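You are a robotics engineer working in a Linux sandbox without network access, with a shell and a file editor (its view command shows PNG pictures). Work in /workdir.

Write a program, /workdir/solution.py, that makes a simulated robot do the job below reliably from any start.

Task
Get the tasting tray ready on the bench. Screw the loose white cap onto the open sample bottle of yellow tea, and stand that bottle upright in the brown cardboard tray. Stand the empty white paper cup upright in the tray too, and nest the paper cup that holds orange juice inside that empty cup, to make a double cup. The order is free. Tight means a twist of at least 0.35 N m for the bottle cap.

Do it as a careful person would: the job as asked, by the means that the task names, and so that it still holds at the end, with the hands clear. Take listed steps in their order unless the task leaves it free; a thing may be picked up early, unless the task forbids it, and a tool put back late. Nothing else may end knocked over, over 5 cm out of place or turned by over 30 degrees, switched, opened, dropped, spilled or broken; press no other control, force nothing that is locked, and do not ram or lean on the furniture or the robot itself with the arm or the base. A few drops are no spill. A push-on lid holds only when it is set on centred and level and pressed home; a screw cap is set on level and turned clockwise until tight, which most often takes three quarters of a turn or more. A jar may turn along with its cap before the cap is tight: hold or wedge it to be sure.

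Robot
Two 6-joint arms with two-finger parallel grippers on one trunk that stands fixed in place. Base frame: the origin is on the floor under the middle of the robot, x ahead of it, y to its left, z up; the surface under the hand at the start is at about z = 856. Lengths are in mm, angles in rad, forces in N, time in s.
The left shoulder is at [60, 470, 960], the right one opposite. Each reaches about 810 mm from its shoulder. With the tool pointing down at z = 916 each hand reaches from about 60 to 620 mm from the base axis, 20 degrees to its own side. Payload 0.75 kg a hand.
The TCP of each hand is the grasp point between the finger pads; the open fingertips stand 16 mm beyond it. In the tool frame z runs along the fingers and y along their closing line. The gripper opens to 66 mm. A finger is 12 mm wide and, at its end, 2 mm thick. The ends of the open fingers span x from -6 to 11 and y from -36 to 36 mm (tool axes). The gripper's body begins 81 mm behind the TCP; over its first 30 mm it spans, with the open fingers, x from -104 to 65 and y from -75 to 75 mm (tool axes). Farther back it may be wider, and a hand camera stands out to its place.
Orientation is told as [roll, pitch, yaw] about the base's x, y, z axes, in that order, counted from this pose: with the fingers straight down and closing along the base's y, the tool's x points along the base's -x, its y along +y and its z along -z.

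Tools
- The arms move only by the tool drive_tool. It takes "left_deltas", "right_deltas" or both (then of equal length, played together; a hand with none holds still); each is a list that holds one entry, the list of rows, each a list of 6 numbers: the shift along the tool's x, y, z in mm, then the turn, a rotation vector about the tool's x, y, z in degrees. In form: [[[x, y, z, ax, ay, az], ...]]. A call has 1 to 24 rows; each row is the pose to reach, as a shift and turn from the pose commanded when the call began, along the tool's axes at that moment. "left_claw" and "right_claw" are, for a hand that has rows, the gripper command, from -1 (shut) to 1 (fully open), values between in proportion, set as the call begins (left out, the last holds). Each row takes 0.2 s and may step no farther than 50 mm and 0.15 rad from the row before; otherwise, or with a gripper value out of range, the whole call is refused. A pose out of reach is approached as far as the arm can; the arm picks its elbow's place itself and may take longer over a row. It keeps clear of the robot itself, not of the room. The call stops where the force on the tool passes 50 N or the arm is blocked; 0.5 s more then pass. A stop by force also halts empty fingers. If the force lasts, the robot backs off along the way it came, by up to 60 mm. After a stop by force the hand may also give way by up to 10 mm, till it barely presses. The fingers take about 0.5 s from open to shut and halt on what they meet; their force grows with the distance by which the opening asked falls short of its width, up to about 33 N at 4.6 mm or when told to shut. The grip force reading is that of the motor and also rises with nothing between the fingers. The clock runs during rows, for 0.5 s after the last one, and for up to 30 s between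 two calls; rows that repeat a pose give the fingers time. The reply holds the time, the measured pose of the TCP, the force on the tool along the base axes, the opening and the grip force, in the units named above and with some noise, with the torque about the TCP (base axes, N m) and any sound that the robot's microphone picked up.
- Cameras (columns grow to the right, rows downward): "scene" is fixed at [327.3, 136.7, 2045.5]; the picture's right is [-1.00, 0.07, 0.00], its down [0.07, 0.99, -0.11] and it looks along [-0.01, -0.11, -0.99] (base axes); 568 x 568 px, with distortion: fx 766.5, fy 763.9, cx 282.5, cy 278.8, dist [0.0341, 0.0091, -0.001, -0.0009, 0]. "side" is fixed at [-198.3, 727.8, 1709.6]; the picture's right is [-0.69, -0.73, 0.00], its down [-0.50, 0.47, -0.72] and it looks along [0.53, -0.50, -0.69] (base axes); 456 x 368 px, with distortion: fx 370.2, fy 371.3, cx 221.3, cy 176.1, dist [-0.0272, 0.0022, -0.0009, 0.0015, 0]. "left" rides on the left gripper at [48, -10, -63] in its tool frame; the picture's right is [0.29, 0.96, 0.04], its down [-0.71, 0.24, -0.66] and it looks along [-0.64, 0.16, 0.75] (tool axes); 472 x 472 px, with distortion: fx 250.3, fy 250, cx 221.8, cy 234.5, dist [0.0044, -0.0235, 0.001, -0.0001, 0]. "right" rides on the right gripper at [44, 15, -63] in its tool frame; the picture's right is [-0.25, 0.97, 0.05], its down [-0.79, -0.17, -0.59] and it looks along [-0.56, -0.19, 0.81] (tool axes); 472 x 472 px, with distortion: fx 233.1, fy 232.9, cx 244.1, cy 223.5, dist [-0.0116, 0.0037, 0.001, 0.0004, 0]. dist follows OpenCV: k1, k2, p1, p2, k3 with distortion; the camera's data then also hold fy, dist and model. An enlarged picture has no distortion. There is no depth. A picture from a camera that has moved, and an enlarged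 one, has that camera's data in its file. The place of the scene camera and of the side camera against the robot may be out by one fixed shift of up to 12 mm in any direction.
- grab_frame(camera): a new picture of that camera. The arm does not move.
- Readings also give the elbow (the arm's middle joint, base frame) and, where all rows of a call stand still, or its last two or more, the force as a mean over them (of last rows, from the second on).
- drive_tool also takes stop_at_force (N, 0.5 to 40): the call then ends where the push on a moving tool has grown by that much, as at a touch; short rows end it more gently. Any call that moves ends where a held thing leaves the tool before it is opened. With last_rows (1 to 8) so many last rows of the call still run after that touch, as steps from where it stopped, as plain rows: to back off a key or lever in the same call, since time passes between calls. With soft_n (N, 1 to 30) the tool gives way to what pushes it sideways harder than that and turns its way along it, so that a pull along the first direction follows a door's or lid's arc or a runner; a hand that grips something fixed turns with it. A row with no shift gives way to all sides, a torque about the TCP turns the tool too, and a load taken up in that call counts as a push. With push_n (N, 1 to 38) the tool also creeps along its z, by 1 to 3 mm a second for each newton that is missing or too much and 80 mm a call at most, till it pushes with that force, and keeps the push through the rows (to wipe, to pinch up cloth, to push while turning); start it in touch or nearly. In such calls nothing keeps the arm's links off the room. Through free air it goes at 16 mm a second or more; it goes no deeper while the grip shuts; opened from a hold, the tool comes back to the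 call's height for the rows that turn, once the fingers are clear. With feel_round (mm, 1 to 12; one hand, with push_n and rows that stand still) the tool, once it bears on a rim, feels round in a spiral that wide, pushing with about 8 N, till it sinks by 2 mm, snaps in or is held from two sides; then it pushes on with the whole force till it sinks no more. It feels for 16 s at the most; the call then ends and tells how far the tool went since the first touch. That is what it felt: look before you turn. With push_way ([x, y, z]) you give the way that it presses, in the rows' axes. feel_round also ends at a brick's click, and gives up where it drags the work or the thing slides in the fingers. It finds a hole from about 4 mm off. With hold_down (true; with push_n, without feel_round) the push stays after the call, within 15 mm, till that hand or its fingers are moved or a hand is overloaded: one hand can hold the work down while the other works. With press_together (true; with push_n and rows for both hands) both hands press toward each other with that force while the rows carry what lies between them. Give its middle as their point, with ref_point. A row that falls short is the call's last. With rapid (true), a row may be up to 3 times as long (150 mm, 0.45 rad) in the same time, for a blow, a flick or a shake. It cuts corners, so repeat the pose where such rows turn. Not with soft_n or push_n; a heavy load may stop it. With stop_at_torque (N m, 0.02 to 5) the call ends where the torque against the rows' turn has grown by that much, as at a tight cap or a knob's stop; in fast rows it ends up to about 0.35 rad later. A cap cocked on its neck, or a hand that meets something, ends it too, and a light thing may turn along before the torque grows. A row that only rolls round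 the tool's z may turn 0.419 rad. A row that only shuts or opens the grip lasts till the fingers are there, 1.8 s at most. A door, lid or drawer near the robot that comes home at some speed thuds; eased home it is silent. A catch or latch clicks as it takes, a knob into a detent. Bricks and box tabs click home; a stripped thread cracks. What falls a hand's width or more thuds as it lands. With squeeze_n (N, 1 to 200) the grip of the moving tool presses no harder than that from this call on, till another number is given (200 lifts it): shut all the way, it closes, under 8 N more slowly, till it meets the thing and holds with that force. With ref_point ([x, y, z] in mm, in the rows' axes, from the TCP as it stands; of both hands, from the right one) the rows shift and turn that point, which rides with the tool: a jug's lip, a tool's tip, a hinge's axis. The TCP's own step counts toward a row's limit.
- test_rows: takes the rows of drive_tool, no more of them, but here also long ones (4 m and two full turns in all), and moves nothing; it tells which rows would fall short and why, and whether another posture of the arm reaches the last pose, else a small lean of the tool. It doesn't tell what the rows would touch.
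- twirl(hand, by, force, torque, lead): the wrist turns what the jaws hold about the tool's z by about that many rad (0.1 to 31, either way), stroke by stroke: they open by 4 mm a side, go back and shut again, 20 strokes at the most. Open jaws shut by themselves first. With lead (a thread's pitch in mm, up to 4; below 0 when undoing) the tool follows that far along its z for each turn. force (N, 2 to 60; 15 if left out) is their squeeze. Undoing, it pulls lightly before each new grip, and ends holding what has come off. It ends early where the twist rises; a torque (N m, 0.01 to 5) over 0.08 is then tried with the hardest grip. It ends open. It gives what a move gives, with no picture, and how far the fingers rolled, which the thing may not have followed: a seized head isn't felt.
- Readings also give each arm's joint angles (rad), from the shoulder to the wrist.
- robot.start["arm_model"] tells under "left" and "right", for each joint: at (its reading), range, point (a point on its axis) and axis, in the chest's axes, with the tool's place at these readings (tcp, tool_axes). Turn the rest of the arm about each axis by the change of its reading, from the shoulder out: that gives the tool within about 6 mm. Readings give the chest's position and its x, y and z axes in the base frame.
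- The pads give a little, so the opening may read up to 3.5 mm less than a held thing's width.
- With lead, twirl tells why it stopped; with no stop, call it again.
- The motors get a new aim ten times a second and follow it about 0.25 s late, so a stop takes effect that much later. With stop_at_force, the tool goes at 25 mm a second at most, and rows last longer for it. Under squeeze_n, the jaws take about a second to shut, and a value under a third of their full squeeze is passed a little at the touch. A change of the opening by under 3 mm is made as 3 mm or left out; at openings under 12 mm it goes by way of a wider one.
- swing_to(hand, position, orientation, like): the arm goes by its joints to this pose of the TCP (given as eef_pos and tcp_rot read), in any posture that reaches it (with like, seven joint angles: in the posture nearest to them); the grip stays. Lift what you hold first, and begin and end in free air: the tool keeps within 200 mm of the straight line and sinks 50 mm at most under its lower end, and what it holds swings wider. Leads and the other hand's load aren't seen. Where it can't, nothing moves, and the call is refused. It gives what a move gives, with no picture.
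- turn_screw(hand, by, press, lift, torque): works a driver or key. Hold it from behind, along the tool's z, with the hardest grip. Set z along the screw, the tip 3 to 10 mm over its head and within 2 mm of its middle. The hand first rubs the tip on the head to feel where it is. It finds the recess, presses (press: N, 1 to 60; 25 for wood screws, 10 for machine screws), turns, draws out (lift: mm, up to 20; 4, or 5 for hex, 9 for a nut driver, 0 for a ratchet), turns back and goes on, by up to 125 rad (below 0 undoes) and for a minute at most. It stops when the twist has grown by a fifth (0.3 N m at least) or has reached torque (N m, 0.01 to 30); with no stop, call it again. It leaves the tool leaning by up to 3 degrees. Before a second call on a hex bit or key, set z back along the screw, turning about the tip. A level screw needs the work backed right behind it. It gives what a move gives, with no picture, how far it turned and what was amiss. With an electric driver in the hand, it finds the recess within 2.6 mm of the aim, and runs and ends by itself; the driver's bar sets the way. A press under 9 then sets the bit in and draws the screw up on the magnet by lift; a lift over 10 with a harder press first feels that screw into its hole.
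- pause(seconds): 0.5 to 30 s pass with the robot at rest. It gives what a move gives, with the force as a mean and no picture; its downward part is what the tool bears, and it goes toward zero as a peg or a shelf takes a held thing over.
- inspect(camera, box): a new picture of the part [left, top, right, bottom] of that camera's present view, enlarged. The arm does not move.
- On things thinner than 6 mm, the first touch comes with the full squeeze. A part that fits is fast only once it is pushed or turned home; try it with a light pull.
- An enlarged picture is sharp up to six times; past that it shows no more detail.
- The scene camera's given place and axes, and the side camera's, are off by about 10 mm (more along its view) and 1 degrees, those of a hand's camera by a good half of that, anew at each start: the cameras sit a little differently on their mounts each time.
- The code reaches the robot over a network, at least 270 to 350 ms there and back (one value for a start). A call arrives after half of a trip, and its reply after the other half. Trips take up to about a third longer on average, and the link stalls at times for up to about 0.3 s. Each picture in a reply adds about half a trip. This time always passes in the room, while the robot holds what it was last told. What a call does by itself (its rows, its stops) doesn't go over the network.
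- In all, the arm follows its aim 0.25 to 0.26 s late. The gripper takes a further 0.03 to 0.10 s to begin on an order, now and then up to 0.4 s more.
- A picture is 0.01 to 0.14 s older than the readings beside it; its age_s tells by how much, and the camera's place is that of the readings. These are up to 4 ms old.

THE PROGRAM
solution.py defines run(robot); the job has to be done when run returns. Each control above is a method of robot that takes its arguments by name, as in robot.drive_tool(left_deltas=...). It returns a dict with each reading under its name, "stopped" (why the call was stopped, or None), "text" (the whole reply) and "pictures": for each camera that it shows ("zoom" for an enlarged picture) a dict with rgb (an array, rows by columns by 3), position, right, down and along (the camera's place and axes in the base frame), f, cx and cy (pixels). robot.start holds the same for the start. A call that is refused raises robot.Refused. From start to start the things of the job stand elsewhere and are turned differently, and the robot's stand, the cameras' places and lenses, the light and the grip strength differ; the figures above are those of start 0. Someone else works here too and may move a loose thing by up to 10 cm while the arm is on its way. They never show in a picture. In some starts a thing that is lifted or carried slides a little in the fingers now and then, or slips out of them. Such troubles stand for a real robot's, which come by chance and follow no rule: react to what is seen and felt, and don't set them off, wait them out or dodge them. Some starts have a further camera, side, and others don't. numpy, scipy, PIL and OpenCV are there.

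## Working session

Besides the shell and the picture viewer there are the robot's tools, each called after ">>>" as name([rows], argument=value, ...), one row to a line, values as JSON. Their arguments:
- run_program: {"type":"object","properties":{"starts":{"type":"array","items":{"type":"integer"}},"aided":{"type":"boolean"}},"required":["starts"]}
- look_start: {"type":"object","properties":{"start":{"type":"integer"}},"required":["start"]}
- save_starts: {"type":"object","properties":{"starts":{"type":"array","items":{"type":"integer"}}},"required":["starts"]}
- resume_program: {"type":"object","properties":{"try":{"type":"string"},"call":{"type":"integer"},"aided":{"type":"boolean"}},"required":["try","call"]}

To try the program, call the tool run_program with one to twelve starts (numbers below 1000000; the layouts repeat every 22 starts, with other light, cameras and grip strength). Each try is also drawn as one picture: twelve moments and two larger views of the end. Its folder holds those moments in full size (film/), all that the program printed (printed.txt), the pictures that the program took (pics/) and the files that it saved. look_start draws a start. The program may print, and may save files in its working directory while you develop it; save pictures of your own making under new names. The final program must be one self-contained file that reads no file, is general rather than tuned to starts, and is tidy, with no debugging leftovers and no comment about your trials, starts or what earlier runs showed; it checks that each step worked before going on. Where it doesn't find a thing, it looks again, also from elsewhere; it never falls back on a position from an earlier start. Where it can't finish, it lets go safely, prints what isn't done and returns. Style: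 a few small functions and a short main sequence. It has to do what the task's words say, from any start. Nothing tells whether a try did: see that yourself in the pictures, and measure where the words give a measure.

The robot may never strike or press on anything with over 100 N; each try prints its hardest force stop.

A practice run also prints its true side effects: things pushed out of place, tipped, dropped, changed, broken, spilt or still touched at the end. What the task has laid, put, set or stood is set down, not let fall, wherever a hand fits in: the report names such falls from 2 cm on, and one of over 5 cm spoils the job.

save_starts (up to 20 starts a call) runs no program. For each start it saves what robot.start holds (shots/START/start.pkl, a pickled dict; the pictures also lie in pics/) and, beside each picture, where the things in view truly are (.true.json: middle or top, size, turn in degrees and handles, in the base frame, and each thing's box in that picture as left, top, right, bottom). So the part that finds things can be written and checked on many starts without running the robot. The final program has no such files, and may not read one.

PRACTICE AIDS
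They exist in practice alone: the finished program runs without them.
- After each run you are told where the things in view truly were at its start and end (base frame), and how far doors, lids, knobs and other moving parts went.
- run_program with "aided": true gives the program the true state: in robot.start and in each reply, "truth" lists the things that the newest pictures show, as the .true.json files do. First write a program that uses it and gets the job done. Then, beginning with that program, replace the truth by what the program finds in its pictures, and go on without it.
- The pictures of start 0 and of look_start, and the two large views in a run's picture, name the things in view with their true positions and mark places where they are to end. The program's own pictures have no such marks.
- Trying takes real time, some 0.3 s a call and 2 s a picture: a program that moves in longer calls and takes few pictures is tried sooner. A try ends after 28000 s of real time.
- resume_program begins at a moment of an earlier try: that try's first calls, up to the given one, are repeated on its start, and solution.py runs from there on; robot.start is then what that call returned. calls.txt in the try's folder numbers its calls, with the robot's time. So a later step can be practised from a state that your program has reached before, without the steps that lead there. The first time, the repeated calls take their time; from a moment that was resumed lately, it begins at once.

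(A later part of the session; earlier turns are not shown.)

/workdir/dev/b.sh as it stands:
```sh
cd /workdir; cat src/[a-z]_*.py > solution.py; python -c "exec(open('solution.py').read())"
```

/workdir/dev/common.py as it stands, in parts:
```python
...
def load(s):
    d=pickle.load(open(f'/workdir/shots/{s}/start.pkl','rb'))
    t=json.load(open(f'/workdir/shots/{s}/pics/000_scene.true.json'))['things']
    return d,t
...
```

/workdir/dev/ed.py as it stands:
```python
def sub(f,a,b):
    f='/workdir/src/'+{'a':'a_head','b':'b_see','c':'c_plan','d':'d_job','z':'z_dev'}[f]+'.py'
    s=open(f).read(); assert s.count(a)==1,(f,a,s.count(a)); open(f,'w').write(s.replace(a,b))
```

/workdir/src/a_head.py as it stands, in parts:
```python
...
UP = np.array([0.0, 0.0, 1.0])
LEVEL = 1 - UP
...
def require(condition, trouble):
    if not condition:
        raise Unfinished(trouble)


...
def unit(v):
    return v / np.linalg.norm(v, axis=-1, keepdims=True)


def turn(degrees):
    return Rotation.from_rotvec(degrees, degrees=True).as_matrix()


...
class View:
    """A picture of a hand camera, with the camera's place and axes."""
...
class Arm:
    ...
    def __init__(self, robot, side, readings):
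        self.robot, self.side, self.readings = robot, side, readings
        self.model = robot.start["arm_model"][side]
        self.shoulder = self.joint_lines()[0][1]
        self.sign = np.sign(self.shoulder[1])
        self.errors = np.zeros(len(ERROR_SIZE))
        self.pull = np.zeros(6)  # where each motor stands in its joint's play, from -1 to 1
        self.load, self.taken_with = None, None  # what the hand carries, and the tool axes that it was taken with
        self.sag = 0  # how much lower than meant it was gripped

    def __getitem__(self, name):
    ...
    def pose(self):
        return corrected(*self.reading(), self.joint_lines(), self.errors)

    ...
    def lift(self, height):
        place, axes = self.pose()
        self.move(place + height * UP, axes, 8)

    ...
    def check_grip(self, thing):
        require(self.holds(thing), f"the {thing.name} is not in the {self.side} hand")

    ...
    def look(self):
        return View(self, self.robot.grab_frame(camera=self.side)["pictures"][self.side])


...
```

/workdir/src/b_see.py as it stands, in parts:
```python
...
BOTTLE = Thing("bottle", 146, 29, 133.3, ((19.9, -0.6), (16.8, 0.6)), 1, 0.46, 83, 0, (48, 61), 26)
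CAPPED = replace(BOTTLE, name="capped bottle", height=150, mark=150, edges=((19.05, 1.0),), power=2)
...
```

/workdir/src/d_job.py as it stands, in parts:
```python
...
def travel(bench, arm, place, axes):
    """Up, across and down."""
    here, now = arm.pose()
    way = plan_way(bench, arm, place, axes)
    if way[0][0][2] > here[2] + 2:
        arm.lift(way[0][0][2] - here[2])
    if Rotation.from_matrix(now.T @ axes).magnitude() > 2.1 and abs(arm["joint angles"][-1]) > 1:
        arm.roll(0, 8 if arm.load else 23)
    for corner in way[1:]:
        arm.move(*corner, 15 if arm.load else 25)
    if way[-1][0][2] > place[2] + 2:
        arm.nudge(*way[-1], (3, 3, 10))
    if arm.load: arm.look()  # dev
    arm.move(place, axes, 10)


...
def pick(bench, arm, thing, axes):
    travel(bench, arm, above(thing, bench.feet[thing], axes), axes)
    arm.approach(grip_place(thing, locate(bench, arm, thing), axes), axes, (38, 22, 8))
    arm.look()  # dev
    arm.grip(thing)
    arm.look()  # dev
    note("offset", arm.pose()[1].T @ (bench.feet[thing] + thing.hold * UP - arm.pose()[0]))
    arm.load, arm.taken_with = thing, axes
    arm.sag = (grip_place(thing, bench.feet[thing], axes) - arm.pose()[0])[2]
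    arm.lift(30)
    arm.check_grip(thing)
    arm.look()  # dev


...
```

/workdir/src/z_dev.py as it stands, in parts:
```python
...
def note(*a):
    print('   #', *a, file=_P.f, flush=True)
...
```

View /workdir/dev/v.png

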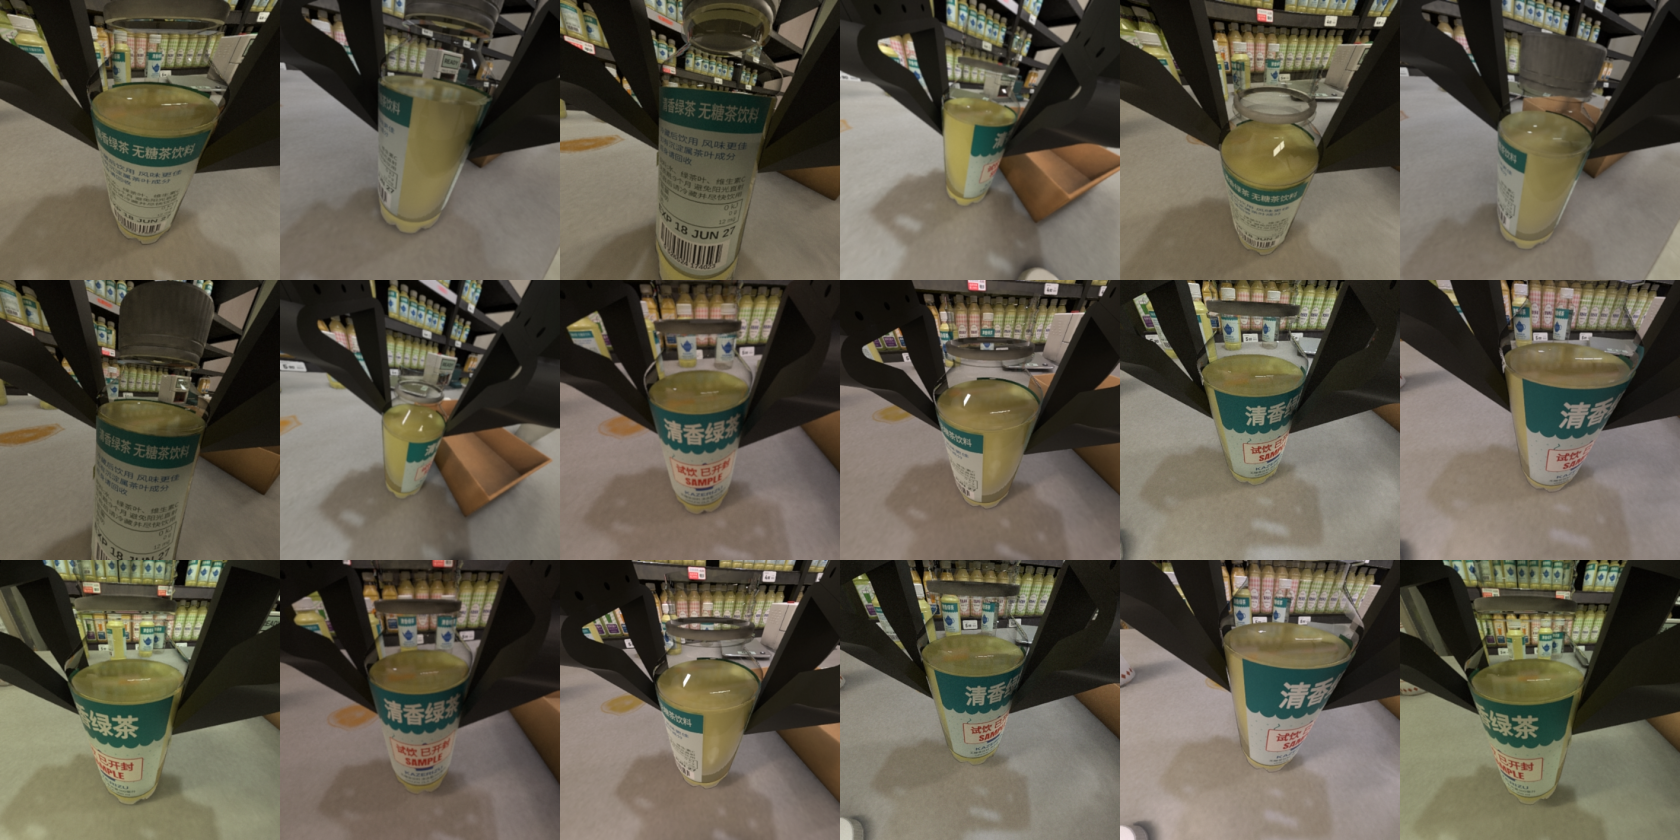

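```bash
cd /workdir/dev && python - <<'E'
from ed import sub
sub('b','''def brownness(''','''def slide_between(gripped, later, foot):
    """How far the bottle that was gripped at `foot` has slid down in the fingers, by the side that faces the camera."""
    side = turn(np.arange(-56, 57, 2)[:, None] * UP) @ unit((gripped.place - foot) * LEVEL) * BOTTLE.radius
    pixels = gripped.pixels(foot + side + np.arange(95, -25, -1)[:, None, None] * UP)
    before, after = (cv2.blur(cv2.remap(view.rgb, pixels, None, cv2.INTER_LINEAR), (5, 5)) for view in (gripped, later))
    return cv2.minMaxLoc(cv2.matchTemplate(after, before[5:-40, 5:-5], cv2.TM_CCOEFF_NORMED))[3][1] - 5


def brownness(''')
E
cat > t55.py <<'E'
from rp import *
D=pickle.load(open('lift.pkl','rb')); o=[]
def mk(d):
    v=View.__new__(View); v.__dict__.update(d); return v
for r,n,a,b in D:
    o.append((int(slide_between(mk(a),mk(b),a['P']-83*UP)),round(b['h']-a['h']) if b['h']==b['h'] and a['h']==a['h'] else None))
from collections import Counter; print(Counter(o))
E
python t55.py
```

```text
Counter({(0, 0): 47, (0, -1): 15, (0, 1): 8, (27, 27): 1, (27, 25): 1, (2, 20): 1, (1, 0): 1, (2, 1): 1, (4, 4): 1, (30, 27): 1})
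```

```bash
cd /workdir/dev && cat > t55.py <<'E'
from rp import *
D=pickle.load(open('lift.pkl','rb')); o=[]
def mk(d):
    v=View.__new__(View); v.__dict__.update(d); return v
def sl(gripped,later,foot,w,m,bl,top,bot):
    side = turn(np.arange(-w, w+1, 2)[:, None] * UP) @ unit((gripped.place - foot) * LEVEL) * BOTTLE.radius
    pixels = gripped.pixels(foot + side + np.arange(top+5, bot-40, -1)[:, None, None] * UP)
    before, after = (cv2.blur(cv2.remap(view.rgb, pixels, None, cv2.INTER_LINEAR), bl) for view in (gripped, later))
    F=cv2.matchTemplate(after, before[5:-40, m:-m], cv2.TM_CCOEFF_NORMED); r=cv2.minMaxLoc(F)
    return r[3][1]-5,r[1],F[:12].max(),before,after
for p in [(56,5,(5,5),90,15),(50,10,(9,3),90,40),(50,10,(15,3),90,45),(40,8,(15,3),88,50)]:
    R=[(sl(mk(a),mk(b),a['P']-83*UP,*p)[:3],b['h']-a['h']) for r,n,a,b in D]
    print(p,[(x[0],round(x[1],2),round(float(x[2]),2),round(t)) for x,t in R if t>5 or x[0]>5],'min good %.2f'%min(x[2] for x,t in R if t<5))
E
python t55.py
```

```text
(56, 5, (5, 5), 90, 15) [(27, 0.84, 0.03, 27), (27, 0.74, 0.6, 25), (2, 0.82, 0.82, 20), (30, 0.88, 0.29, 27)] min good 0.92
(50, 10, (9, 3), 90, 40) [(28, 0.84, 0.16, 27), (24, 0.84, 0.71, 25), (2, 0.69, 0.69, 20), (30, 0.97, 0.25, 27)] min good 0.95
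(50, 10, (15, 3), 90, 45) [(28, 0.86, 0.13, 27), (24, 0.84, 0.74, 25), (3, 0.74, 0.74, 20), (30, 0.97, 0.25, 27)] min good 0.96
(40, 8, (15, 3), 88, 50) [(28, 0.94, 0.3, 27), (22, 0.87, 0.74, 25), (23, 0.87, 0.79, 20), (30, 0.97, 0.24, 27)] min good 0.96
```

```bash
cd /workdir/dev && python - <<'E'
from ed import sub
s=open('../src/b_see.py').read()
a=s.index('def slide_between('); b=s.index('def brownness(')
s=s[:a]+'''def label_strip(arm):
    """The side of the held bottle that faces the hand's camera, unrolled."""
    view, place = arm.look(), arm.pose()[0]
    side = turn(np.arange(-50, 51, 2)[:, None] * UP) @ unit((view.place - place) * LEVEL) * BOTTLE.radius
    pixels = view.pixels(place + side + np.arange(-48, 12)[:, None, None] * UP)
    return cv2.blur(cv2.remap(view.rgb, pixels, None, cv2.INTER_LINEAR), (9, 3))


def check_load(arm):
    """Make sure that the load is still in the hand, and that a bottle has not slid since the last check."""
    arm.check_grip(arm.load)
    if arm.load in (BOTTLE, CAPPED):
        before, arm.label = arm.label, label_strip(arm)
        if before is not None:
            alike = cv2.matchTemplate(arm.label, before[5:-5, 10:-10], cv2.TM_CCOEFF_NORMED).max()
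            note("alike %.2f" % alike)
            require(alike > 0.85, f"the {arm.load.name} slid in the fingers")


'''+s[b:]
open('../src/b_see.py','w').write(s)
sub('a','''        self.sag = 0  # how much lower than meant it was gripped
''','''        self.sag, self.label = 0, None  # how much lower than meant it was gripped, and how it last looked
''')
sub('d','''    arm.look()  # dev
    note("offset"''','''    if thing not in (BOTTLE, CAPPED): arm.look()  # dev
    note("offset"''')
sub('d','''arm.load, arm.taken_with = thing, axes
''','''arm.load, arm.taken_with, arm.label = thing, axes, None
''')
sub('d','''    arm.lift(30)
    arm.check_grip(thing)
    arm.look()  # dev
''','''    check_load(arm)
    arm.lift(30)
    check_load(arm)
    if thing not in (BOTTLE, CAPPED): arm.look()  # dev
''')
sub('d','''        arm.lift(way[0][0][2] - here[2])
''','''        arm.lift(way[0][0][2] - here[2])
        if arm.load:
            check_load(arm)
''')
E
sh b.sh
```

```text
(no output)
```

>>> run_program(starts=[112,113,114,115,116,117,118,119,120,121,122,123], aided=true)

```text
start 112: the program ran to its end; ended at 507 s after 291 calls; force stops 0; side effects: none; picture: runs/051_start112/film.png
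truly, at the start (base frame, mm): tea sample bottle middle [436.0, 252.0, 942.0], turned 58.0 degrees; delivery tray top [462.0, -33.0, 873.0], turned 5.0 degrees; paper tasting cup middle [387.0, -298.0, 902.0], turned 57.0 degrees; paper tasting cup middle [537.0, -237.0, 902.0], turned -86.0 degrees; bottle cap middle [348.0, 79.0, 877.0], turned -79.0 degrees; cardboard delivery tray middle [462.0, -33.0, 897.0], turned 5.0 degrees; stationery drawer middle [384.0, 87.0, 743.0], slid to 0.0 (shut 0.0, open 330.0); delivery card middle [607.0, -181.0, 869.0], turned -88.0 degrees
truly, at the end (base frame, mm): tea sample bottle middle [412.0, -14.0, 946.0], turned 34.0 degrees; delivery tray top [462.0, -33.0, 873.0], turned 5.0 degrees; paper tasting cup middle [495.0, -54.0, 906.0], turned 101.0 degrees; paper tasting cup middle [495.0, -54.0, 931.0], turned -68.0 degrees; bottle cap middle [588.0, 607.0, 1061.0], turned -97.0 degrees; tag drawer middle [365.0, 479.0, 743.0], slid to 0.0 (shut 0.0, open 330.0); spares drawer middle [403.0, -306.0, 743.0], slid to 0.0 (shut 0.0, open 330.0); sponge middle [605.0, -418.0, 885.0]; oolong tea bottle middle [632.0, 509.0, 970.0], turned -87.0 degrees; orange juice bottle middle [588.0, 607.0, 968.0], turned -97.0 degrees; bottle cap middle [412.0, -14.0, 1014.0], turned -20.0 degrees
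truly, parts that move: stationery drawer slides from 0 (shut) to 330 (open) mm: 0 at the start, 0 to 0 on the way, 0 at the end; spares drawer slides from 0 (shut) to 330 (open) mm: 0 at the start, 0 to 0 on the way, 0 at the end; tag drawer slides from 0 (shut) to 330 (open) mm: 0 at the start, 0 to 0 on the way, 0 at the end; kitchen scale tare button slides from 0 (shut) to 2 (open) mm: -0 at the start, -0 to -0 on the way, -0 at the end; power button slides from 0 (shut) to 3 (open) mm: -0 at the start, -0 to -0 on the way, -0 at the end; print button slides from 0 (shut) to 3 (open) mm: -0 at the start, -0 to -0 on the way, -0 at the end; sticker roll lid turns from 0 (shut) to 105 (open) degrees: -0 at the start, -0 to -0 on the way, -0 at the end
setback: the empty cup is not where it was expected

start 113: the program ran to its end; ended at 461 s after 288 calls; force stops 0; side effects: none; picture: runs/051_start113/film.png
truly, at the start (base frame, mm): tea sample bottle middle [511.0, 227.0, 925.0], turned 16.0 degrees; delivery tray top [455.0, 46.0, 856.0], turned 11.0 degrees; paper tasting cup middle [409.0, -107.0, 885.0], turned -34.0 degrees; paper tasting cup middle [518.0, -176.0, 885.0], turned -97.0 degrees; bottle cap middle [332.0, 213.0, 860.0], turned -141.0 degrees; cardboard delivery tray middle [455.0, 46.0, 880.0], turned 11.0 degrees; stationery drawer middle [367.0, 183.0, 726.0], slid to 0.0 (shut 0.0, open 330.0); delivery card middle [597.0, -79.0, 852.0], turned -73.0 degrees; spares drawer middle [403.0, -209.0, 726.0], slid to 0.0 (shut 0.0, open 330.0)
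truly, at the end (base frame, mm): tea sample bottle middle [472.0, 79.0, 929.0], turned -11.0 degrees; delivery tray top [455.0, 46.0, 856.0], turned 11.0 degrees; paper tasting cup middle [413.0, 9.0, 889.0], turned -21.0 degrees; paper tasting cup middle [413.0, 9.0, 914.0], turned -77.0 degrees; bottle cap middle [472.0, 79.0, 998.0], turned -98.0 degrees; sponge middle [588.0, -355.0, 868.0]; bottle cap middle [596.0, 616.0, 1050.0], turned -85.0 degrees
truly, parts that move: stationery drawer slides from 0 (shut) to 330 (open) mm: 0 at the start, 0 to 0 on the way, 0 at the end; spares drawer slides from 0 (shut) to 330 (open) mm: 0 at the start, 0 to 0 on the way, 0 at the end; print button slides from 0 (shut) to 3 (open) mm: -0 at the start, -0 to -0 on the way, -0 at the end; power button slides from 0 (shut) to 3 (open) mm: -0 at the start, -0 to -0 on the way, -0 at the end; kitchen scale tare button slides from 0 (shut) to 2 (open) mm: -0 at the start, -0 to -0 on the way, -0 at the end; tag drawer slides from 0 (shut) to 330 (open) mm: 0 at the start, 0 to 0 on the way, 0 at the end; sticker roll lid turns from 0 (shut) to 105 (open) degrees: -0 at the start, -0 to -0 on the way, -0 at the end

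start 114: the program ran to its end; ended at 458 s after 280 calls; force stops 0; side effects: none; picture: runs/051_start114/film.png
truly, at the start (base frame, mm): tea sample bottle middle [461.0, 280.0, 932.0], turned -177.0 degrees; delivery tray top [435.0, 64.0, 863.0], turned 2.0 degrees; paper tasting cup middle [284.0, -220.0, 892.0], turned 67.0 degrees; paper tasting cup middle [502.0, -224.0, 892.0], turned -111.0 degrees; bottle cap middle [317.0, 207.0, 867.0], turned -54.0 degrees; cardboard delivery tray middle [435.0, 64.0, 888.0], turned 2.0 degrees; stationery drawer middle [353.0, 164.0, 733.0], slid to 0.0 (shut 0.0, open 330.0); delivery card middle [567.0, -93.0, 859.0], turned -76.0 degrees; spares drawer middle [340.0, -229.0, 733.0], slid to 0.0 (shut 0.0, open 330.0)
truly, at the end (base frame, mm): tea sample bottle middle [445.0, 88.0, 936.0], turned 149.0 degrees; delivery tray top [435.0, 64.0, 863.0], turned 2.0 degrees; paper tasting cup middle [369.0, 36.0, 896.0], turned 78.0 degrees; paper tasting cup middle [369.0, 36.0, 921.0], turned -80.0 degrees; bottle cap middle [445.0, 88.0, 1005.0], turned -7.0 degrees; sponge middle [578.0, -408.0, 875.0]; spares drawer middle [340.0, -229.0, 733.0], slid to 0.0 (shut 0.0, open 330.0); cardboard delivery tray middle [435.0, 64.0, 888.0], turned 2.0 degrees
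truly, parts that move: stationery drawer slides from 0 (shut) to 330 (open) mm: 0 at the start, 0 to 0 on the way, 0 at the end; spares drawer slides from 0 (shut) to 330 (open) mm: 0 at the start, 0 to 0 on the way, 0 at the end; print button slides from 0 (shut) to 3 (open) mm: -0 at the start, -0 to -0 on the way, -0 at the end; sticker roll lid turns from 0 (shut) to 105 (open) degrees: -0 at the start, -0 to -0 on the way, -0 at the end; power button slides from 0 (shut) to 3 (open) mm: -0 at the start, -0 to -0 on the way, -0 at the end; kitchen scale tare button slides from 0 (shut) to 2 (open) mm: -0 at the start, -0 to -0 on the way, -0 at the end; tag drawer slides from 0 (shut) to 330 (open) mm: 0 at the start, 0 to 0 on the way, 0 at the end

start 115: the program ran to its end; ended at 462 s after 276 calls; force stops 0; side effects: none; picture: runs/051_start115/film.png
truly, at the start (base frame, mm): tea sample bottle middle [397.0, 219.0, 930.0], turned 141.0 degrees; delivery tray top [422.0, 30.0, 860.0], turned -3.0 degrees; paper tasting cup middle [373.0, -183.0, 890.0], turned 33.0 degrees; paper tasting cup middle [391.0, -295.0, 890.0], turned 76.0 degrees; bottle cap middle [327.0, 185.0, 865.0], turned -147.0 degrees; cardboard delivery tray middle [422.0, 30.0, 882.0], turned -3.0 degrees; delivery card middle [524.0, -167.0, 857.0], turned -25.0 degrees; stationery drawer middle [340.0, 137.0, 730.0], slid to 0.0 (shut 0.0, open 330.0); spares drawer middle [342.0, -257.0, 730.0], slid to 0.0 (shut 0.0, open 330.0); kitchen scale tare button middle [592.0, -41.0, 875.0], slid to -0.0 (shut 0.0, open 2.0); sponge middle [522.0, -397.0, 873.0]
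truly, at the end (base frame, mm): tea sample bottle middle [452.0, 52.0, 933.0], turned 108.0 degrees; delivery tray top [422.0, 30.0, 860.0], turned -3.0 degrees; paper tasting cup middle [368.0, 9.0, 893.0], turned 49.0 degrees; paper tasting cup middle [368.0, 9.0, 918.0], turned 105.0 degrees; sponge middle [522.0, -397.0, 873.0]; bottle cap middle [452.0, 52.0, 1001.0], turned -124.0 degrees; bottle cap middle [606.0, 548.0, 1054.0], turned -90.0 degrees; bottle cap middle [565.0, 648.0, 1049.0], turned -100.0 degrees; spares drawer middle [342.0, -257.0, 730.0], slid to 0.0 (shut 0.0, open 330.0); delivery card middle [524.0, -167.0, 857.0], turned -25.0 degrees; oolong tea bottle middle [606.0, 548.0, 958.0], turned -90.0 degrees; tag drawer middle [338.0, 530.0, 730.0], slid to 0.0 (shut 0.0, open 330.0)
truly, parts that move: stationery drawer slides from 0 (shut) to 330 (open) mm: 0 at the start, 0 to 0 on the way, 0 at the end; spares drawer slides from 0 (shut) to 330 (open) mm: 0 at the start, 0 to 0 on the way, 0 at the end; kitchen scale tare button slides from 0 (shut) to 2 (open) mm: -0 at the start, -0 to -0 on the way, -0 at the end; print button slides from 0 (shut) to 3 (open) mm: -0 at the start, -0 to -0 on the way, -0 at the end; sticker roll lid turns from 0 (shut) to 105 (open) degrees: -0 at the start, -0 to -0 on the way, -0 at the end; power button slides from 0 (shut) to 3 (open) mm: -0 at the start, -0 to -0 on the way, -0 at the end; tag drawer slides from 0 (shut) to 330 (open) mm: 0 at the start, 0 to 0 on the way, 0 at the end

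start 116: the program ran to its end; ended at 438 s after 255 calls; force stops 0; side effects: none; picture: runs/051_start116/film.png
truly, at the start (base frame, mm): tea sample bottle middle [468.0, 163.0, 925.0], turned 158.0 degrees; delivery tray top [431.0, -51.0, 856.0], turned 14.0 degrees; paper tasting cup middle [306.0, -321.0, 885.0], turned -151.0 degrees; paper tasting cup middle [406.0, -323.0, 885.0], turned 122.0 degrees; bottle cap middle [340.0, 69.0, 860.0], turned -90.0 degrees; cardboard delivery tray middle [431.0, -51.0, 880.0], turned 14.0 degrees; delivery card middle [557.0, -239.0, 852.0], turned -128.0 degrees; stationery drawer middle [374.0, 45.0, 725.0], slid to 0.0 (shut 0.0, open 330.0); kitchen scale tare button middle [624.0, -178.0, 870.0], slid to -0.0 (shut 0.0, open 2.0); spares drawer middle [385.0, -349.0, 725.0], slid to 0.0 (shut 0.0, open 330.0); sponge middle [544.0, -461.0, 868.0]
truly, at the end (base frame, mm): tea sample bottle middle [372.0, -38.0, 929.0], turned 136.0 degrees; delivery tray top [431.0, -51.0, 856.0], turned 14.0 degrees; paper tasting cup middle [455.0, -74.0, 889.0], turned -92.0 degrees; paper tasting cup middle [455.0, -74.0, 914.0], turned 144.0 degrees; bottle cap middle [372.0, -38.0, 997.0], turned -34.0 degrees; sponge middle [544.0, -461.0, 868.0]; spares drawer middle [385.0, -349.0, 725.0], slid to 0.0 (shut 0.0, open 330.0); tag drawer middle [362.0, 438.0, 725.0], slid to 0.0 (shut 0.0, open 330.0); orange juice bottle middle [586.0, 561.0, 950.0], turned -98.0 degrees; oolong tea bottle middle [629.0, 462.0, 953.0], turned -88.0 degrees; delivery card middle [557.0, -239.0, 852.0], turned -128.0 degrees; cardboard delivery tray middle [431.0, -51.0, 880.0], turned 14.0 degrees
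truly, parts that move: stationery drawer slides from 0 (shut) to 330 (open) mm: 0 at the start, 0 to 0 on the way, 0 at the end; kitchen scale tare button slides from 0 (shut) to 2 (open) mm: -0 at the start, -0 to -0 on the way, -0 at the end; spares drawer slides from 0 (shut) to 330 (open) mm: 0 at the start, 0 to 0 on the way, 0 at the end; tag drawer slides from 0 (shut) to 330 (open) mm: 0 at the start, 0 to 0 on the way, 0 at the end; print button slides from 0 (shut) to 3 (open) mm: -0 at the start, -0 to -0 on the way, -0 at the end; power button slides from 0 (shut) to 3 (open) mm: -0 at the start, -0 to -0 on the way, -0 at the end; sticker roll lid turns from 0 (shut) to 105 (open) degrees: -0 at the start, -0 to -0 on the way, -0 at the end

start 117: the program ran to its end; ended at 501 s after 301 calls; force stops 0; side effects: none; picture: runs/051_start117/film.png
truly, at the start (base frame, mm): tea sample bottle middle [409.0, 239.0, 941.0], turned -172.0 degrees; delivery tray top [481.0, -42.0, 872.0], turned -4.0 degrees; paper tasting cup middle [315.0, -212.0, 901.0], turned -86.0 degrees; paper tasting cup middle [423.0, -176.0, 901.0], turned -20.0 degrees; bottle cap middle [431.0, 152.0, 876.0], turned -141.0 degrees; cardboard delivery tray middle [481.0, -42.0, 896.0], turned -4.0 degrees; stationery drawer middle [416.0, 73.0, 742.0], slid to 0.0 (shut 0.0, open 330.0); delivery card middle [578.0, -214.0, 868.0], turned -52.0 degrees
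truly, at the end (base frame, mm): tea sample bottle middle [431.0, -8.0, 945.0], turned 157.0 degrees; delivery tray top [480.0, -41.0, 872.0], turned -4.0 degrees; paper tasting cup middle [494.0, -81.0, 905.0], turned -62.0 degrees; paper tasting cup middle [493.0, -81.0, 930.0], turned -31.0 degrees; spares drawer middle [381.0, -319.0, 742.0], slid to 0.0 (shut 0.0, open 330.0); sponge middle [553.0, -521.0, 884.0]; bottle cap middle [431.0, -8.0, 1013.0], turned 121.0 degrees; tag drawer middle [451.0, 464.0, 742.0], slid to 0.0 (shut 0.0, open 330.0)
truly, parts that move: stationery drawer slides from 0 (shut) to 330 (open) mm: 0 at the start, 0 to 0 on the way, 0 at the end; spares drawer slides from 0 (shut) to 330 (open) mm: 0 at the start, 0 to 0 on the way, 0 at the end; tag drawer slides from 0 (shut) to 330 (open) mm: 0 at the start, 0 to 0 on the way, 0 at the end; kitchen scale tare button slides from 0 (shut) to 2 (open) mm: -0 at the start, -0 to -0 on the way, -0 at the end; print button slides from 0 (shut) to 3 (open) mm: -0 at the start, -0 to -0 on the way, -0 at the end; power button slides from 0 (shut) to 3 (open) mm: -0 at the start, -0 to -0 on the way, -0 at the end; sticker roll lid turns from 0 (shut) to 105 (open) degrees: -0 at the start, -0 to -0 on the way, -0 at the end

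start 118: the program ran to its end; ended at 520 s after 325 calls; force stops 0; side effects: none; picture: runs/051_start118/film.png
truly, at the start (base frame, mm): tea sample bottle middle [509.0, 213.0, 931.0], turned -177.0 degrees; delivery tray top [442.0, -56.0, 862.0], turned 11.0 degrees; paper tasting cup middle [329.0, -224.0, 891.0], turned 103.0 degrees; paper tasting cup middle [444.0, -273.0, 891.0], turned -55.0 degrees; bottle cap middle [616.0, 675.0, 1055.0], turned -76.0 degrees; bottle cap middle [595.0, 575.0, 1050.0], turned -101.0 degrees; peach tea bottle middle [616.0, 675.0, 959.0], turned -76.0 degrees; orange juice bottle middle [595.0, 575.0, 957.0], turned -101.0 degrees; cardboard delivery tray middle [442.0, -56.0, 885.0], turned 11.0 degrees; bottle cap middle [634.0, 475.0, 1055.0], turned -91.0 degrees; delivery card middle [532.0, -195.0, 858.0], turned -86.0 degrees; oolong tea bottle middle [634.0, 475.0, 959.0], turned -91.0 degrees; bottle cap middle [325.0, 171.0, 866.0], turned -103.0 degrees; tag drawer middle [366.0, 461.0, 731.0], slid to 0.0 (shut 0.0, open 330.0)
truly, at the end (base frame, mm): tea sample bottle middle [388.0, -41.0, 935.0], turned 146.0 degrees; delivery tray top [442.0, -56.0, 862.0], turned 11.0 degrees; paper tasting cup middle [474.0, -74.0, 895.0], turned 129.0 degrees; paper tasting cup middle [474.0, -74.0, 920.0], turned -37.0 degrees; bottle cap middle [595.0, 575.0, 1050.0], turned -101.0 degrees; bottle cap middle [634.0, 475.0, 1055.0], turned -91.0 degrees; bottle cap middle [388.0, -41.0, 1003.0], turned -43.0 degrees; tag drawer middle [366.0, 461.0, 731.0], slid to 0.0 (shut 0.0, open 330.0); spares drawer middle [356.0, -325.0, 731.0], slid to 0.0 (shut 0.0, open 330.0);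 orange juice bottle middle [595.0, 575.0, 957.0], turned -101.0 degrees; oolong tea bottle middle [634.0, 475.0, 959.0], turned -91.0 degrees; sponge middle [586.0, -494.0, 874.0]; delivery card middle [532.0, -195.0, 858.0], turned -86.0 degrees
truly, parts that move: tag drawer slides from 0 (shut) to 330 (open) mm: 0 at the start, 0 to 0 on the way, 0 at the end; spares drawer slides from 0 (shut) to 330 (open) mm: 0 at the start, 0 to 0 on the way, 0 at the end; kitchen scale tare button slides from 0 (shut) to 2 (open) mm: -0 at the start, -0 to -0 on the way, -0 at the end; print button slides from 0 (shut) to 3 (open) mm: -0 at the start, -0 to -0 on the way, -0 at the end; power button slides from 0 (shut) to 3 (open) mm: -0 at the start, -0 to -0 on the way, -0 at the end; stationery drawer slides from 0 (shut) to 330 (open) mm: 0 at the start, 0 to 0 on the way, 0 at the end; sticker roll lid turns from 0 (shut) to 105 (open) degrees: -0 at the start, -0 to -0 on the way, -0 at the end
setback: the empty cup is not where it was expected

start 119: the program ran to its end; ended at 512 s after 297 calls; force stops 0; side effects: none; picture: runs/051_start119/film.png
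truly, at the start (base frame, mm): tea sample bottle middle [421.0, 242.0, 923.0], turned 73.0 degrees; delivery tray top [488.0, -48.0, 854.0], turned 5.0 degrees; paper tasting cup middle [465.0, -242.0, 883.0], turned 71.0 degrees; paper tasting cup middle [365.0, -272.0, 883.0], turned 148.0 degrees; bottle cap middle [347.0, 79.0, 858.0], turned -148.0 degrees; cardboard delivery tray middle [488.0, -48.0, 878.0], turned 5.0 degrees; delivery card middle [590.0, -222.0, 850.0], turned -85.0 degrees; stationery drawer middle [410.0, 62.0, 724.0], slid to 0.0 (shut 0.0, open 330.0); spares drawer middle [403.0, -331.0, 724.0], slid to 0.0 (shut 0.0, open 330.0)
truly, at the end (base frame, mm): tea sample bottle middle [431.0, -27.0, 927.0], turned 46.0 degrees; delivery tray top [488.0, -48.0, 854.0], turned 5.0 degrees; paper tasting cup middle [509.0, -77.0, 887.0], turned 23.0 degrees; paper tasting cup middle [509.0, -77.0, 912.0], turned 157.0 degrees; sponge middle [585.0, -505.0, 866.0]; spares drawer middle [403.0, -331.0, 724.0], slid to 0.0 (shut 0.0, open 330.0); bottle cap middle [431.0, -27.0, 996.0], turned -102.0 degrees; tag drawer middle [417.0, 455.0, 724.0], slid to 0.0 (shut 0.0, open 330.0); bottle cap middle [686.0, 467.0, 1048.0], turned -91.0 degrees
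truly, parts that move: stationery drawer slides from 0 (shut) to 330 (open) mm: 0 at the start, 0 to 0 on the way, 0 at the end; spares drawer slides from 0 (shut) to 330 (open) mm: 0 at the start, 0 to 0 on the way, 0 at the end; tag drawer slides from 0 (shut) to 330 (open) mm: 0 at the start, 0 to 0 on the way, 0 at the end; kitchen scale tare button slides from 0 (shut) to 2 (open) mm: -0 at the start, -0 to -0 on the way, -0 at the end; print button slides from 0 (shut) to 3 (open) mm: -0 at the start, -0 to -0 on the way, -0 at the end; power button slides from 0 (shut) to 3 (open) mm: -0 at the start, -0 to -0 on the way, -0 at the end; sticker roll lid turns from 0 (shut) to 105 (open) degrees: -0 at the start, -0 to -0 on the way, -0 at the end
setback: the empty cup is not where it was expected

start 120: the program ran to its end; ended at 420 s after 256 calls; force stops 0; side effects: none; picture: runs/051_start120/film.png
truly, at the start (base frame, mm): tea sample bottle middle [500.0, 226.0, 936.0], turned 14.0 degrees; delivery tray top [431.0, -5.0, 866.0], turned 9.0 degrees; paper tasting cup middle [405.0, -178.0, 896.0], turned -143.0 degrees; paper tasting cup middle [376.0, -257.0, 896.0], turned 66.0 degrees; bottle cap middle [581.0, 651.0, 1055.0], turned -100.0 degrees; bottle cap middle [600.0, 751.0, 1060.0], turned -75.0 degrees; orange juice bottle middle [581.0, 651.0, 961.0], turned -100.0 degrees; cardboard delivery tray middle [431.0, -5.0, 890.0], turned 9.0 degrees; peach tea bottle middle [600.0, 751.0, 964.0], turned -75.0 degrees; bottle cap middle [622.0, 551.0, 1060.0], turned -90.0 degrees; oolong tea bottle middle [622.0, 551.0, 964.0], turned -90.0 degrees; delivery card middle [546.0, -149.0, 862.0], turned -74.0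 degrees; spares drawer middle [360.0, -254.0, 736.0], slid to 0.0 (shut 0.0, open 330.0); bottle cap middle [269.0, 252.0, 871.0], turned -89.0 degrees
truly, at the end (base frame, mm): tea sample bottle middle [441.0, 29.0, 939.0], turned -13.0 degrees; delivery tray top [431.0, -5.0, 866.0], turned 8.0 degrees; paper tasting cup middle [379.0, -41.0, 899.0], turned -128.0 degrees; paper tasting cup middle [379.0, -41.0, 924.0], turned 83.0 degrees; bottle cap middle [441.0, 29.0, 1008.0], turned 4.0 degrees; spares drawer middle [360.0, -254.0, 736.0], slid to 0.0 (shut 0.0, open 330.0); bottle cap middle [622.0, 551.0, 1060.0], turned -90.0 degrees; sponge middle [596.0, -432.0, 879.0]; bottle cap middle [581.0, 651.0, 1055.0], turned -100.0 degrees; delivery card middle [546.0, -149.0, 862.0], turned -74.0 degrees
truly, parts that move: spares drawer slides from 0 (shut) to 330 (open) mm: 0 at the start, 0 to 0 on the way, 0 at the end; stationery drawer slides from 0 (shut) to 330 (open) mm: 0 at the start, 0 to 0 on the way, 0 at the end; tag drawer slides from 0 (shut) to 330 (open) mm: 0 at the start, 0 to 0 on the way, 0 at the end; kitchen scale tare button slides from 0 (shut) to 2 (open) mm: -0 at the start, -0 to -0 on the way, -0 at the end; sticker roll lid turns from 0 (shut) to 105 (open) degrees: -0 at the start, -0 to -0 on the way, -0 at the end; print button slides from 0 (shut) to 3 (open) mm: -0 at the start, -0 to -0 on the way, -0 at the end; power button slides from 0 (shut) to 3 (open) mm: -0 at the start, -0 to -0 on the way, -0 at the end

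start 121: the program ran to its end; ended at 596 s after 374 calls; force stops 0; side effects: none; picture: runs/051_start121/film.png
truly, at the start (base frame, mm): tea sample bottle middle [443.0, 237.0, 927.0], turned 87.0 degrees; delivery tray top [426.0, -15.0, 858.0], turned -5.0 degrees; paper tasting cup middle [354.0, -191.0, 887.0], turned 4.0 degrees; paper tasting cup middle [308.0, -252.0, 887.0], turned 83.0 degrees; bottle cap middle [336.0, 129.0, 862.0], turned -97.0 degrees; cardboard delivery tray middle [426.0, -15.0, 880.0], turned -5.0 degrees; stationery drawer middle [352.0, 90.0, 728.0], slid to 0.0 (shut 0.0, open 330.0); delivery card middle [569.0, -182.0, 854.0], turned -95.0 degrees; spares drawer middle [349.0, -303.0, 728.0], slid to 0.0 (shut 0.0, open 330.0)
truly, at the end (base frame, mm): tea sample bottle middle [374.0, 15.0, 931.0], turned 54.0 degrees; delivery tray top [426.0, -15.0, 858.0], turned -5.0 degrees; paper tasting cup middle [446.0, -34.0, 891.0], turned 20.0 degrees; paper tasting cup middle [446.0, -34.0, 915.0], turned 91.0 degrees; sponge middle [491.0, -436.0, 870.0]; bottle cap middle [584.0, 599.0, 1046.0], turned -100.0 degrees; bottle cap middle [374.0, 15.0, 999.0], turned -1.0 degrees; spares drawer middle [349.0, -303.0, 728.0], slid to 0.0 (shut 0.0, open 330.0); oolong tea bottle middle [623.0, 498.0, 955.0], turned -90.0 degrees; orange juice bottle middle [584.0, 599.0, 953.0], turned -100.0 degrees
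truly, parts that move: stationery drawer slides from 0 (shut) to 330 (open) mm: 0 at the start, 0 to 0 on the way, 0 at the end; spares drawer slides from 0 (shut) to 330 (open) mm: 0 at the start, 0 to 0 on the way, 0 at the end; kitchen scale tare button slides from 0 (shut) to 2 (open) mm: -0 at the start, -0 to -0 on the way, -0 at the end; tag drawer slides from 0 (shut) to 330 (open) mm: 0 at the start, 0 to 0 on the way, 0 at the end; print button slides from 0 (shut) to 3 (open) mm: -0 at the start, -0 to -0 on the way, -0 at the end; power button slides from 0 (shut) to 3 (open) mm: -0 at the start, -0 to -0 on the way, -0 at the end; sticker roll lid turns from 0 (shut) to 105 (open) degrees: -0 at the start, -0 to -0 on the way, -0 at the end
setback: the bottle slid in the fingers
setback: the capped bottle slid in the fingers

start 122: the program ran to its end; ended at 630 s after 380 calls; force stops 0; side effects: cup tipped; cup tipped; spilled 11 ml or g; something was spilt; picture: runs/051_start122/film.png
truly, at the start (base frame, mm): tea sample bottle middle [404.0, 323.0, 941.0], turned 142.0 degrees; delivery tray top [422.0, 20.0, 872.0], turned 11.0 degrees; paper tasting cup middle [320.0, -220.0, 901.0], turned -152.0 degrees; paper tasting cup middle [474.0, -208.0, 901.0], turned -82.0 degrees; bottle cap middle [347.0, 212.0, 876.0], turned -72.0 degrees; cardboard delivery tray middle [422.0, 20.0, 896.0], turned 11.0 degrees; delivery card middle [559.0, -100.0, 867.0], turned -102.0 degrees; spares drawer middle [336.0, -234.0, 741.0], slid to 0.0 (shut 0.0, open 330.0); stationery drawer middle [343.0, 160.0, 741.0], slid to 0.0 (shut 0.0, open 330.0); sponge middle [478.0, -378.0, 884.0]
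truly, at the end (base frame, mm): tea sample bottle middle [439.0, 48.0, 945.0], turned 107.0 degrees; delivery tray top [422.0, 20.0, 872.0], turned 11.0 degrees; paper tasting cup middle [394.0, -6.0, 896.0], turned 106.0 degrees; paper tasting cup middle [418.0, -12.0, 899.0], turned -107.0 degrees; sponge middle [478.0, -378.0, 884.0]; bottle cap middle [581.0, 665.0, 1060.0], turned -101.0 degrees; tag drawer middle [350.0, 553.0, 741.0], slid to 0.0 (shut 0.0, open 330.0); oolong tea bottle middle [619.0, 565.0, 969.0], turned -91.0 degrees; spares drawer middle [336.0, -234.0, 741.0], slid to 0.0 (shut 0.0, open 330.0); orange juice bottle middle [581.0, 665.0, 966.0], turned -101.0 degrees; bottle cap middle [439.0, 48.0, 1013.0], turned 0.0 degrees
truly, parts that move: spares drawer slides from 0 (shut) to 330 (open) mm: 0 at the start, 0 to 0 on the way, 0 at the end; stationery drawer slides from 0 (shut) to 330 (open) mm: 0 at the start, 0 to 0 on the way, 0 at the end; print button slides from 0 (shut) to 3 (open) mm: -0 at the start, -0 to -0 on the way, -0 at the end; sticker roll lid turns from 0 (shut) to 105 (open) degrees: -0 at the start, -0 to -0 on the way, -0 at the end; kitchen scale tare button slides from 0 (shut) to 2 (open) mm: -0 at the start, -0 to -0 on the way, -0 at the end; power button slides from 0 (shut) to 3 (open) mm: -0 at the start, -0 to -0 on the way, -0 at the end; tag drawer slides from 0 (shut) to 330 (open) mm: 0 at the start, 0 to 0 on the way, 0 at the end
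setback: the empty cup was not found
setback: the empty cup was not found
setback: the empty cup was not found
not done: the cups are not doubled in the tray

start 123: the program ran to its end; ended at 418 s after 254 calls; force stops 0; side effects: none; picture: runs/051_start123/film.png
truly, at the start (base frame, mm): tea sample bottle middle [461.0, 296.0, 937.0], turned -61.0 degrees; delivery tray top [460.0, 118.0, 868.0], turned 0.0 degrees; paper tasting cup middle [361.0, -103.0, 897.0], turned -177.0 degrees; paper tasting cup middle [332.0, -19.0, 897.0], turned -159.0 degrees; bottle cap middle [351.0, 245.0, 872.0], turned -126.0 degrees; cardboard delivery tray middle [460.0, 118.0, 893.0], turned 0.0 degrees; sponge middle [580.0, -335.0, 880.0]; stationery drawer middle [389.0, 246.0, 737.0], slid to 0.0 (shut 0.0, open 330.0)
truly, at the end (base frame, mm): tea sample bottle middle [487.0, 146.0, 941.0], turned -84.0 degrees; delivery tray top [460.0, 118.0, 868.0], turned 0.0 degrees; paper tasting cup middle [411.0, 88.0, 901.0], turned 165.0 degrees; paper tasting cup middle [411.0, 88.0, 926.0], turned -117.0 degrees; bottle cap middle [486.0, 146.0, 1010.0], turned 10.0 degrees; sponge middle [580.0, -335.0, 880.0]; cardboard delivery tray middle [460.0, 118.0, 893.0], turned 0.0 degrees; stationery drawer middle [389.0, 246.0, 737.0], slid to 0.0 (shut 0.0, open 330.0)
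truly, parts that move: stationery drawer slides from 0 (shut) to 330 (open) mm: 0 at the start, 0 to 0 on the way, 0 at the end; spares drawer slides from 0 (shut) to 330 (open) mm: 0 at the start, 0 to 0 on the way, 0 at the end; sticker roll lid turns from 0 (shut) to 105 (open) degrees: -0 at the start, -0 to -0 on the way, -0 at the end; print button slides from 0 (shut) to 3 (open) mm: -0 at the start, -0 to -0 on the way, -0 at the end; kitchen scale tare button slides from 0 (shut) to 2 (open) mm: -0 at the start, -0 to -0 on the way, -0 at the end; power button slides from 0 (shut) to 3 (open) mm: -0 at the start, -0 to -0 on the way, -0 at the end; tag drawer slides from 0 (shut) to 330 (open) mm: 0 at the start, 0 to 0 on the way, 0 at the end
```

```bash
cd /workdir && python dev/sum.py 51 | sed 's/|[0-9]* look_around//g; s/|[0-9]* lower//g; s/pick //g' | cut -c1-420; cd dev; python t28.py 51; grep -h alike ../runs/051*/trace.txt | sort | uniq -c | tr '\n' ' '
```

```text
051_start112  |33 empty cup v0.07@36 **36 the empty cup is not where it was expected**  |73 empty cup  |97 juice cup  |131 bottle  |153 cap |171 steady bottle F41@173 |182 seat_cap v0.52@187 v0.5@190 |195 screw_down stop15 t0.06 t0.11 t0.09 t0.23 t0.79 |221 leave_bottle |226 capped bottle  
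051_start113  |33 empty cup  |60 juice cup  |97 cap  |119 bottle  |147 cap |166 steady bottle |178 seat_cap v0.51@183 v0.39@186 |195 screw_down stop14 t0.42 t0.44 t0.46 t0.71 |219 leave_bottle |224 capped bottle  
051_start114  |33 empty cup  |57 juice cup  |92 cap  |115 bottle  |139 cap |156 steady bottle |169 seat_cap v0.52@174 |184 screw_down stop15 t0.05 t0.08 t0.11 t0.38 t0.75 |211 leave_bottle |216 capped bottle  
051_start115  |33 empty cup  |59 juice cup  |92 cap  |115 bottle  |138 cap |153 steady bottle |166 seat_cap |179 screw_down stop15 t0.06 t0.13 t0.11 t0.13 t0.09 t0.25 t0.24 t0.37 t0.65 !!204:left hand out of reach, approached as far as the arm can: row 1 (row 1: the arm can't take that pose from this |208 leave_bottle |213 capped bottle  
051_start116  |33 empty cup  |57 juice cup  |90 bottle  |113 cap |129 steady bottle |140 seat_cap v0.52@145 |153 screw_down stop15 t0.13 t0.16 t0.14 t0.18 t0.63 |182 leave_bottle |187 capped bottle  
051_start117  |33 empty cup  TRAY[480, -42, 896]-4.0@61 |64 juice cup  |102 cap  |127 bottle  |157 cap |176 steady bottle F40@178 |188 seat_cap |206 screw_down stop15 t0.12 t0.09 t0.16 t0.17 t0.62 |232 leave_bottle |237 capped bottle  TRAY[480, -41, 896]-4.0@264 
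051_start118  |33 empty cup v0.09@36 **36 the empty cup is not where it was expected**  |73 empty cup  |97 juice cup  |131 cap  |155 bottle  |180 cap |196 steady bottle F39@198 |207 seat_cap v0.51@212 v0.45@215 stop5 |227 screw_down stop13 t0.15 t0.17 t0.16 t0.28 t0.77 |255 leave_bottle |260 capped bottle  
051_start119  |33 empty cup v0.18@36 **36 the empty cup is not where it was expected**  |73 empty cup  |96 juice cup  |129 bottle  |152 cap |175 steady bottle |188 seat_cap |203 screw_down stop15 t0.2 t0.22 t0.21 t0.18 t0.56 |227 leave_bottle |232 capped bottle  
051_start120  |33 empty cup  |62 juice cup  |96 bottle  |120 cap |138 steady bottle v0.54@141 |151 seat_cap cap^6@153 stop11 |165 screw_down stop9 t0.41 t0.44 t0.83 |188 leave_bottle |193 capped bottle  
051_start121  |33 empty cup  |58 juice cup  |91 bottle **105 the bottle slid in the fingers**   |151 bottle  |176 cap |192 steady bottle v0.36@195 |204 seat_cap stop8 |220 screw_down stop11 t0.53 t0.58 |246 leave_bottle |251 capped bottle **263 the capped bottle slid in the fingers**  v0.53@274  |310 capped bottle  
051_start122  |33 empty cup  |63 juice cup  |105 bottle  |134 cap |149 steady bottle |162 seat_cap cap^7@164 |174 screw_down stop14 t0.39 t0.39 t0.39 t0.62 |197 leave_bottle |202 capped bottle  cup^82@230 cup^82@230  **267 the empty cup was not found**  **302 the empty cup was not found**  **341 the empty cup was not found** 
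051_start123  |33 empty cup v0.52@36  |57 juice cup v0.5@60  |91 bottle  |120 cap |136 steady bottle |148 seat_cap cap^9@150 stop18 |161 screw_down stop7 t0.09 t0.07 t0.09 t0.34 t0.63 |186 leave_bottle |191 capped bottle  
      1    # alike 0.39       1    # alike 0.54       1    # alike 0.90       1    # alike 0.94       2    # alike 0.95       4    # alike 0.96       6    # alike 0.97      10    # alike 0.98      11    # alike 0.99       2    # alike 1.00 Traceback (most recent call last):
  File "/workdir/dev/t28.py", line 17, in <module>
    side=L[n][1]['camera']; R=Rotation.from_euler('xyz',L[n-1][2][side+'_tcp_rot']).as_matrix()@FINGERS_DOWN
         ~~~~~~~^^^^^^^^^^
KeyError: 'camera'
```

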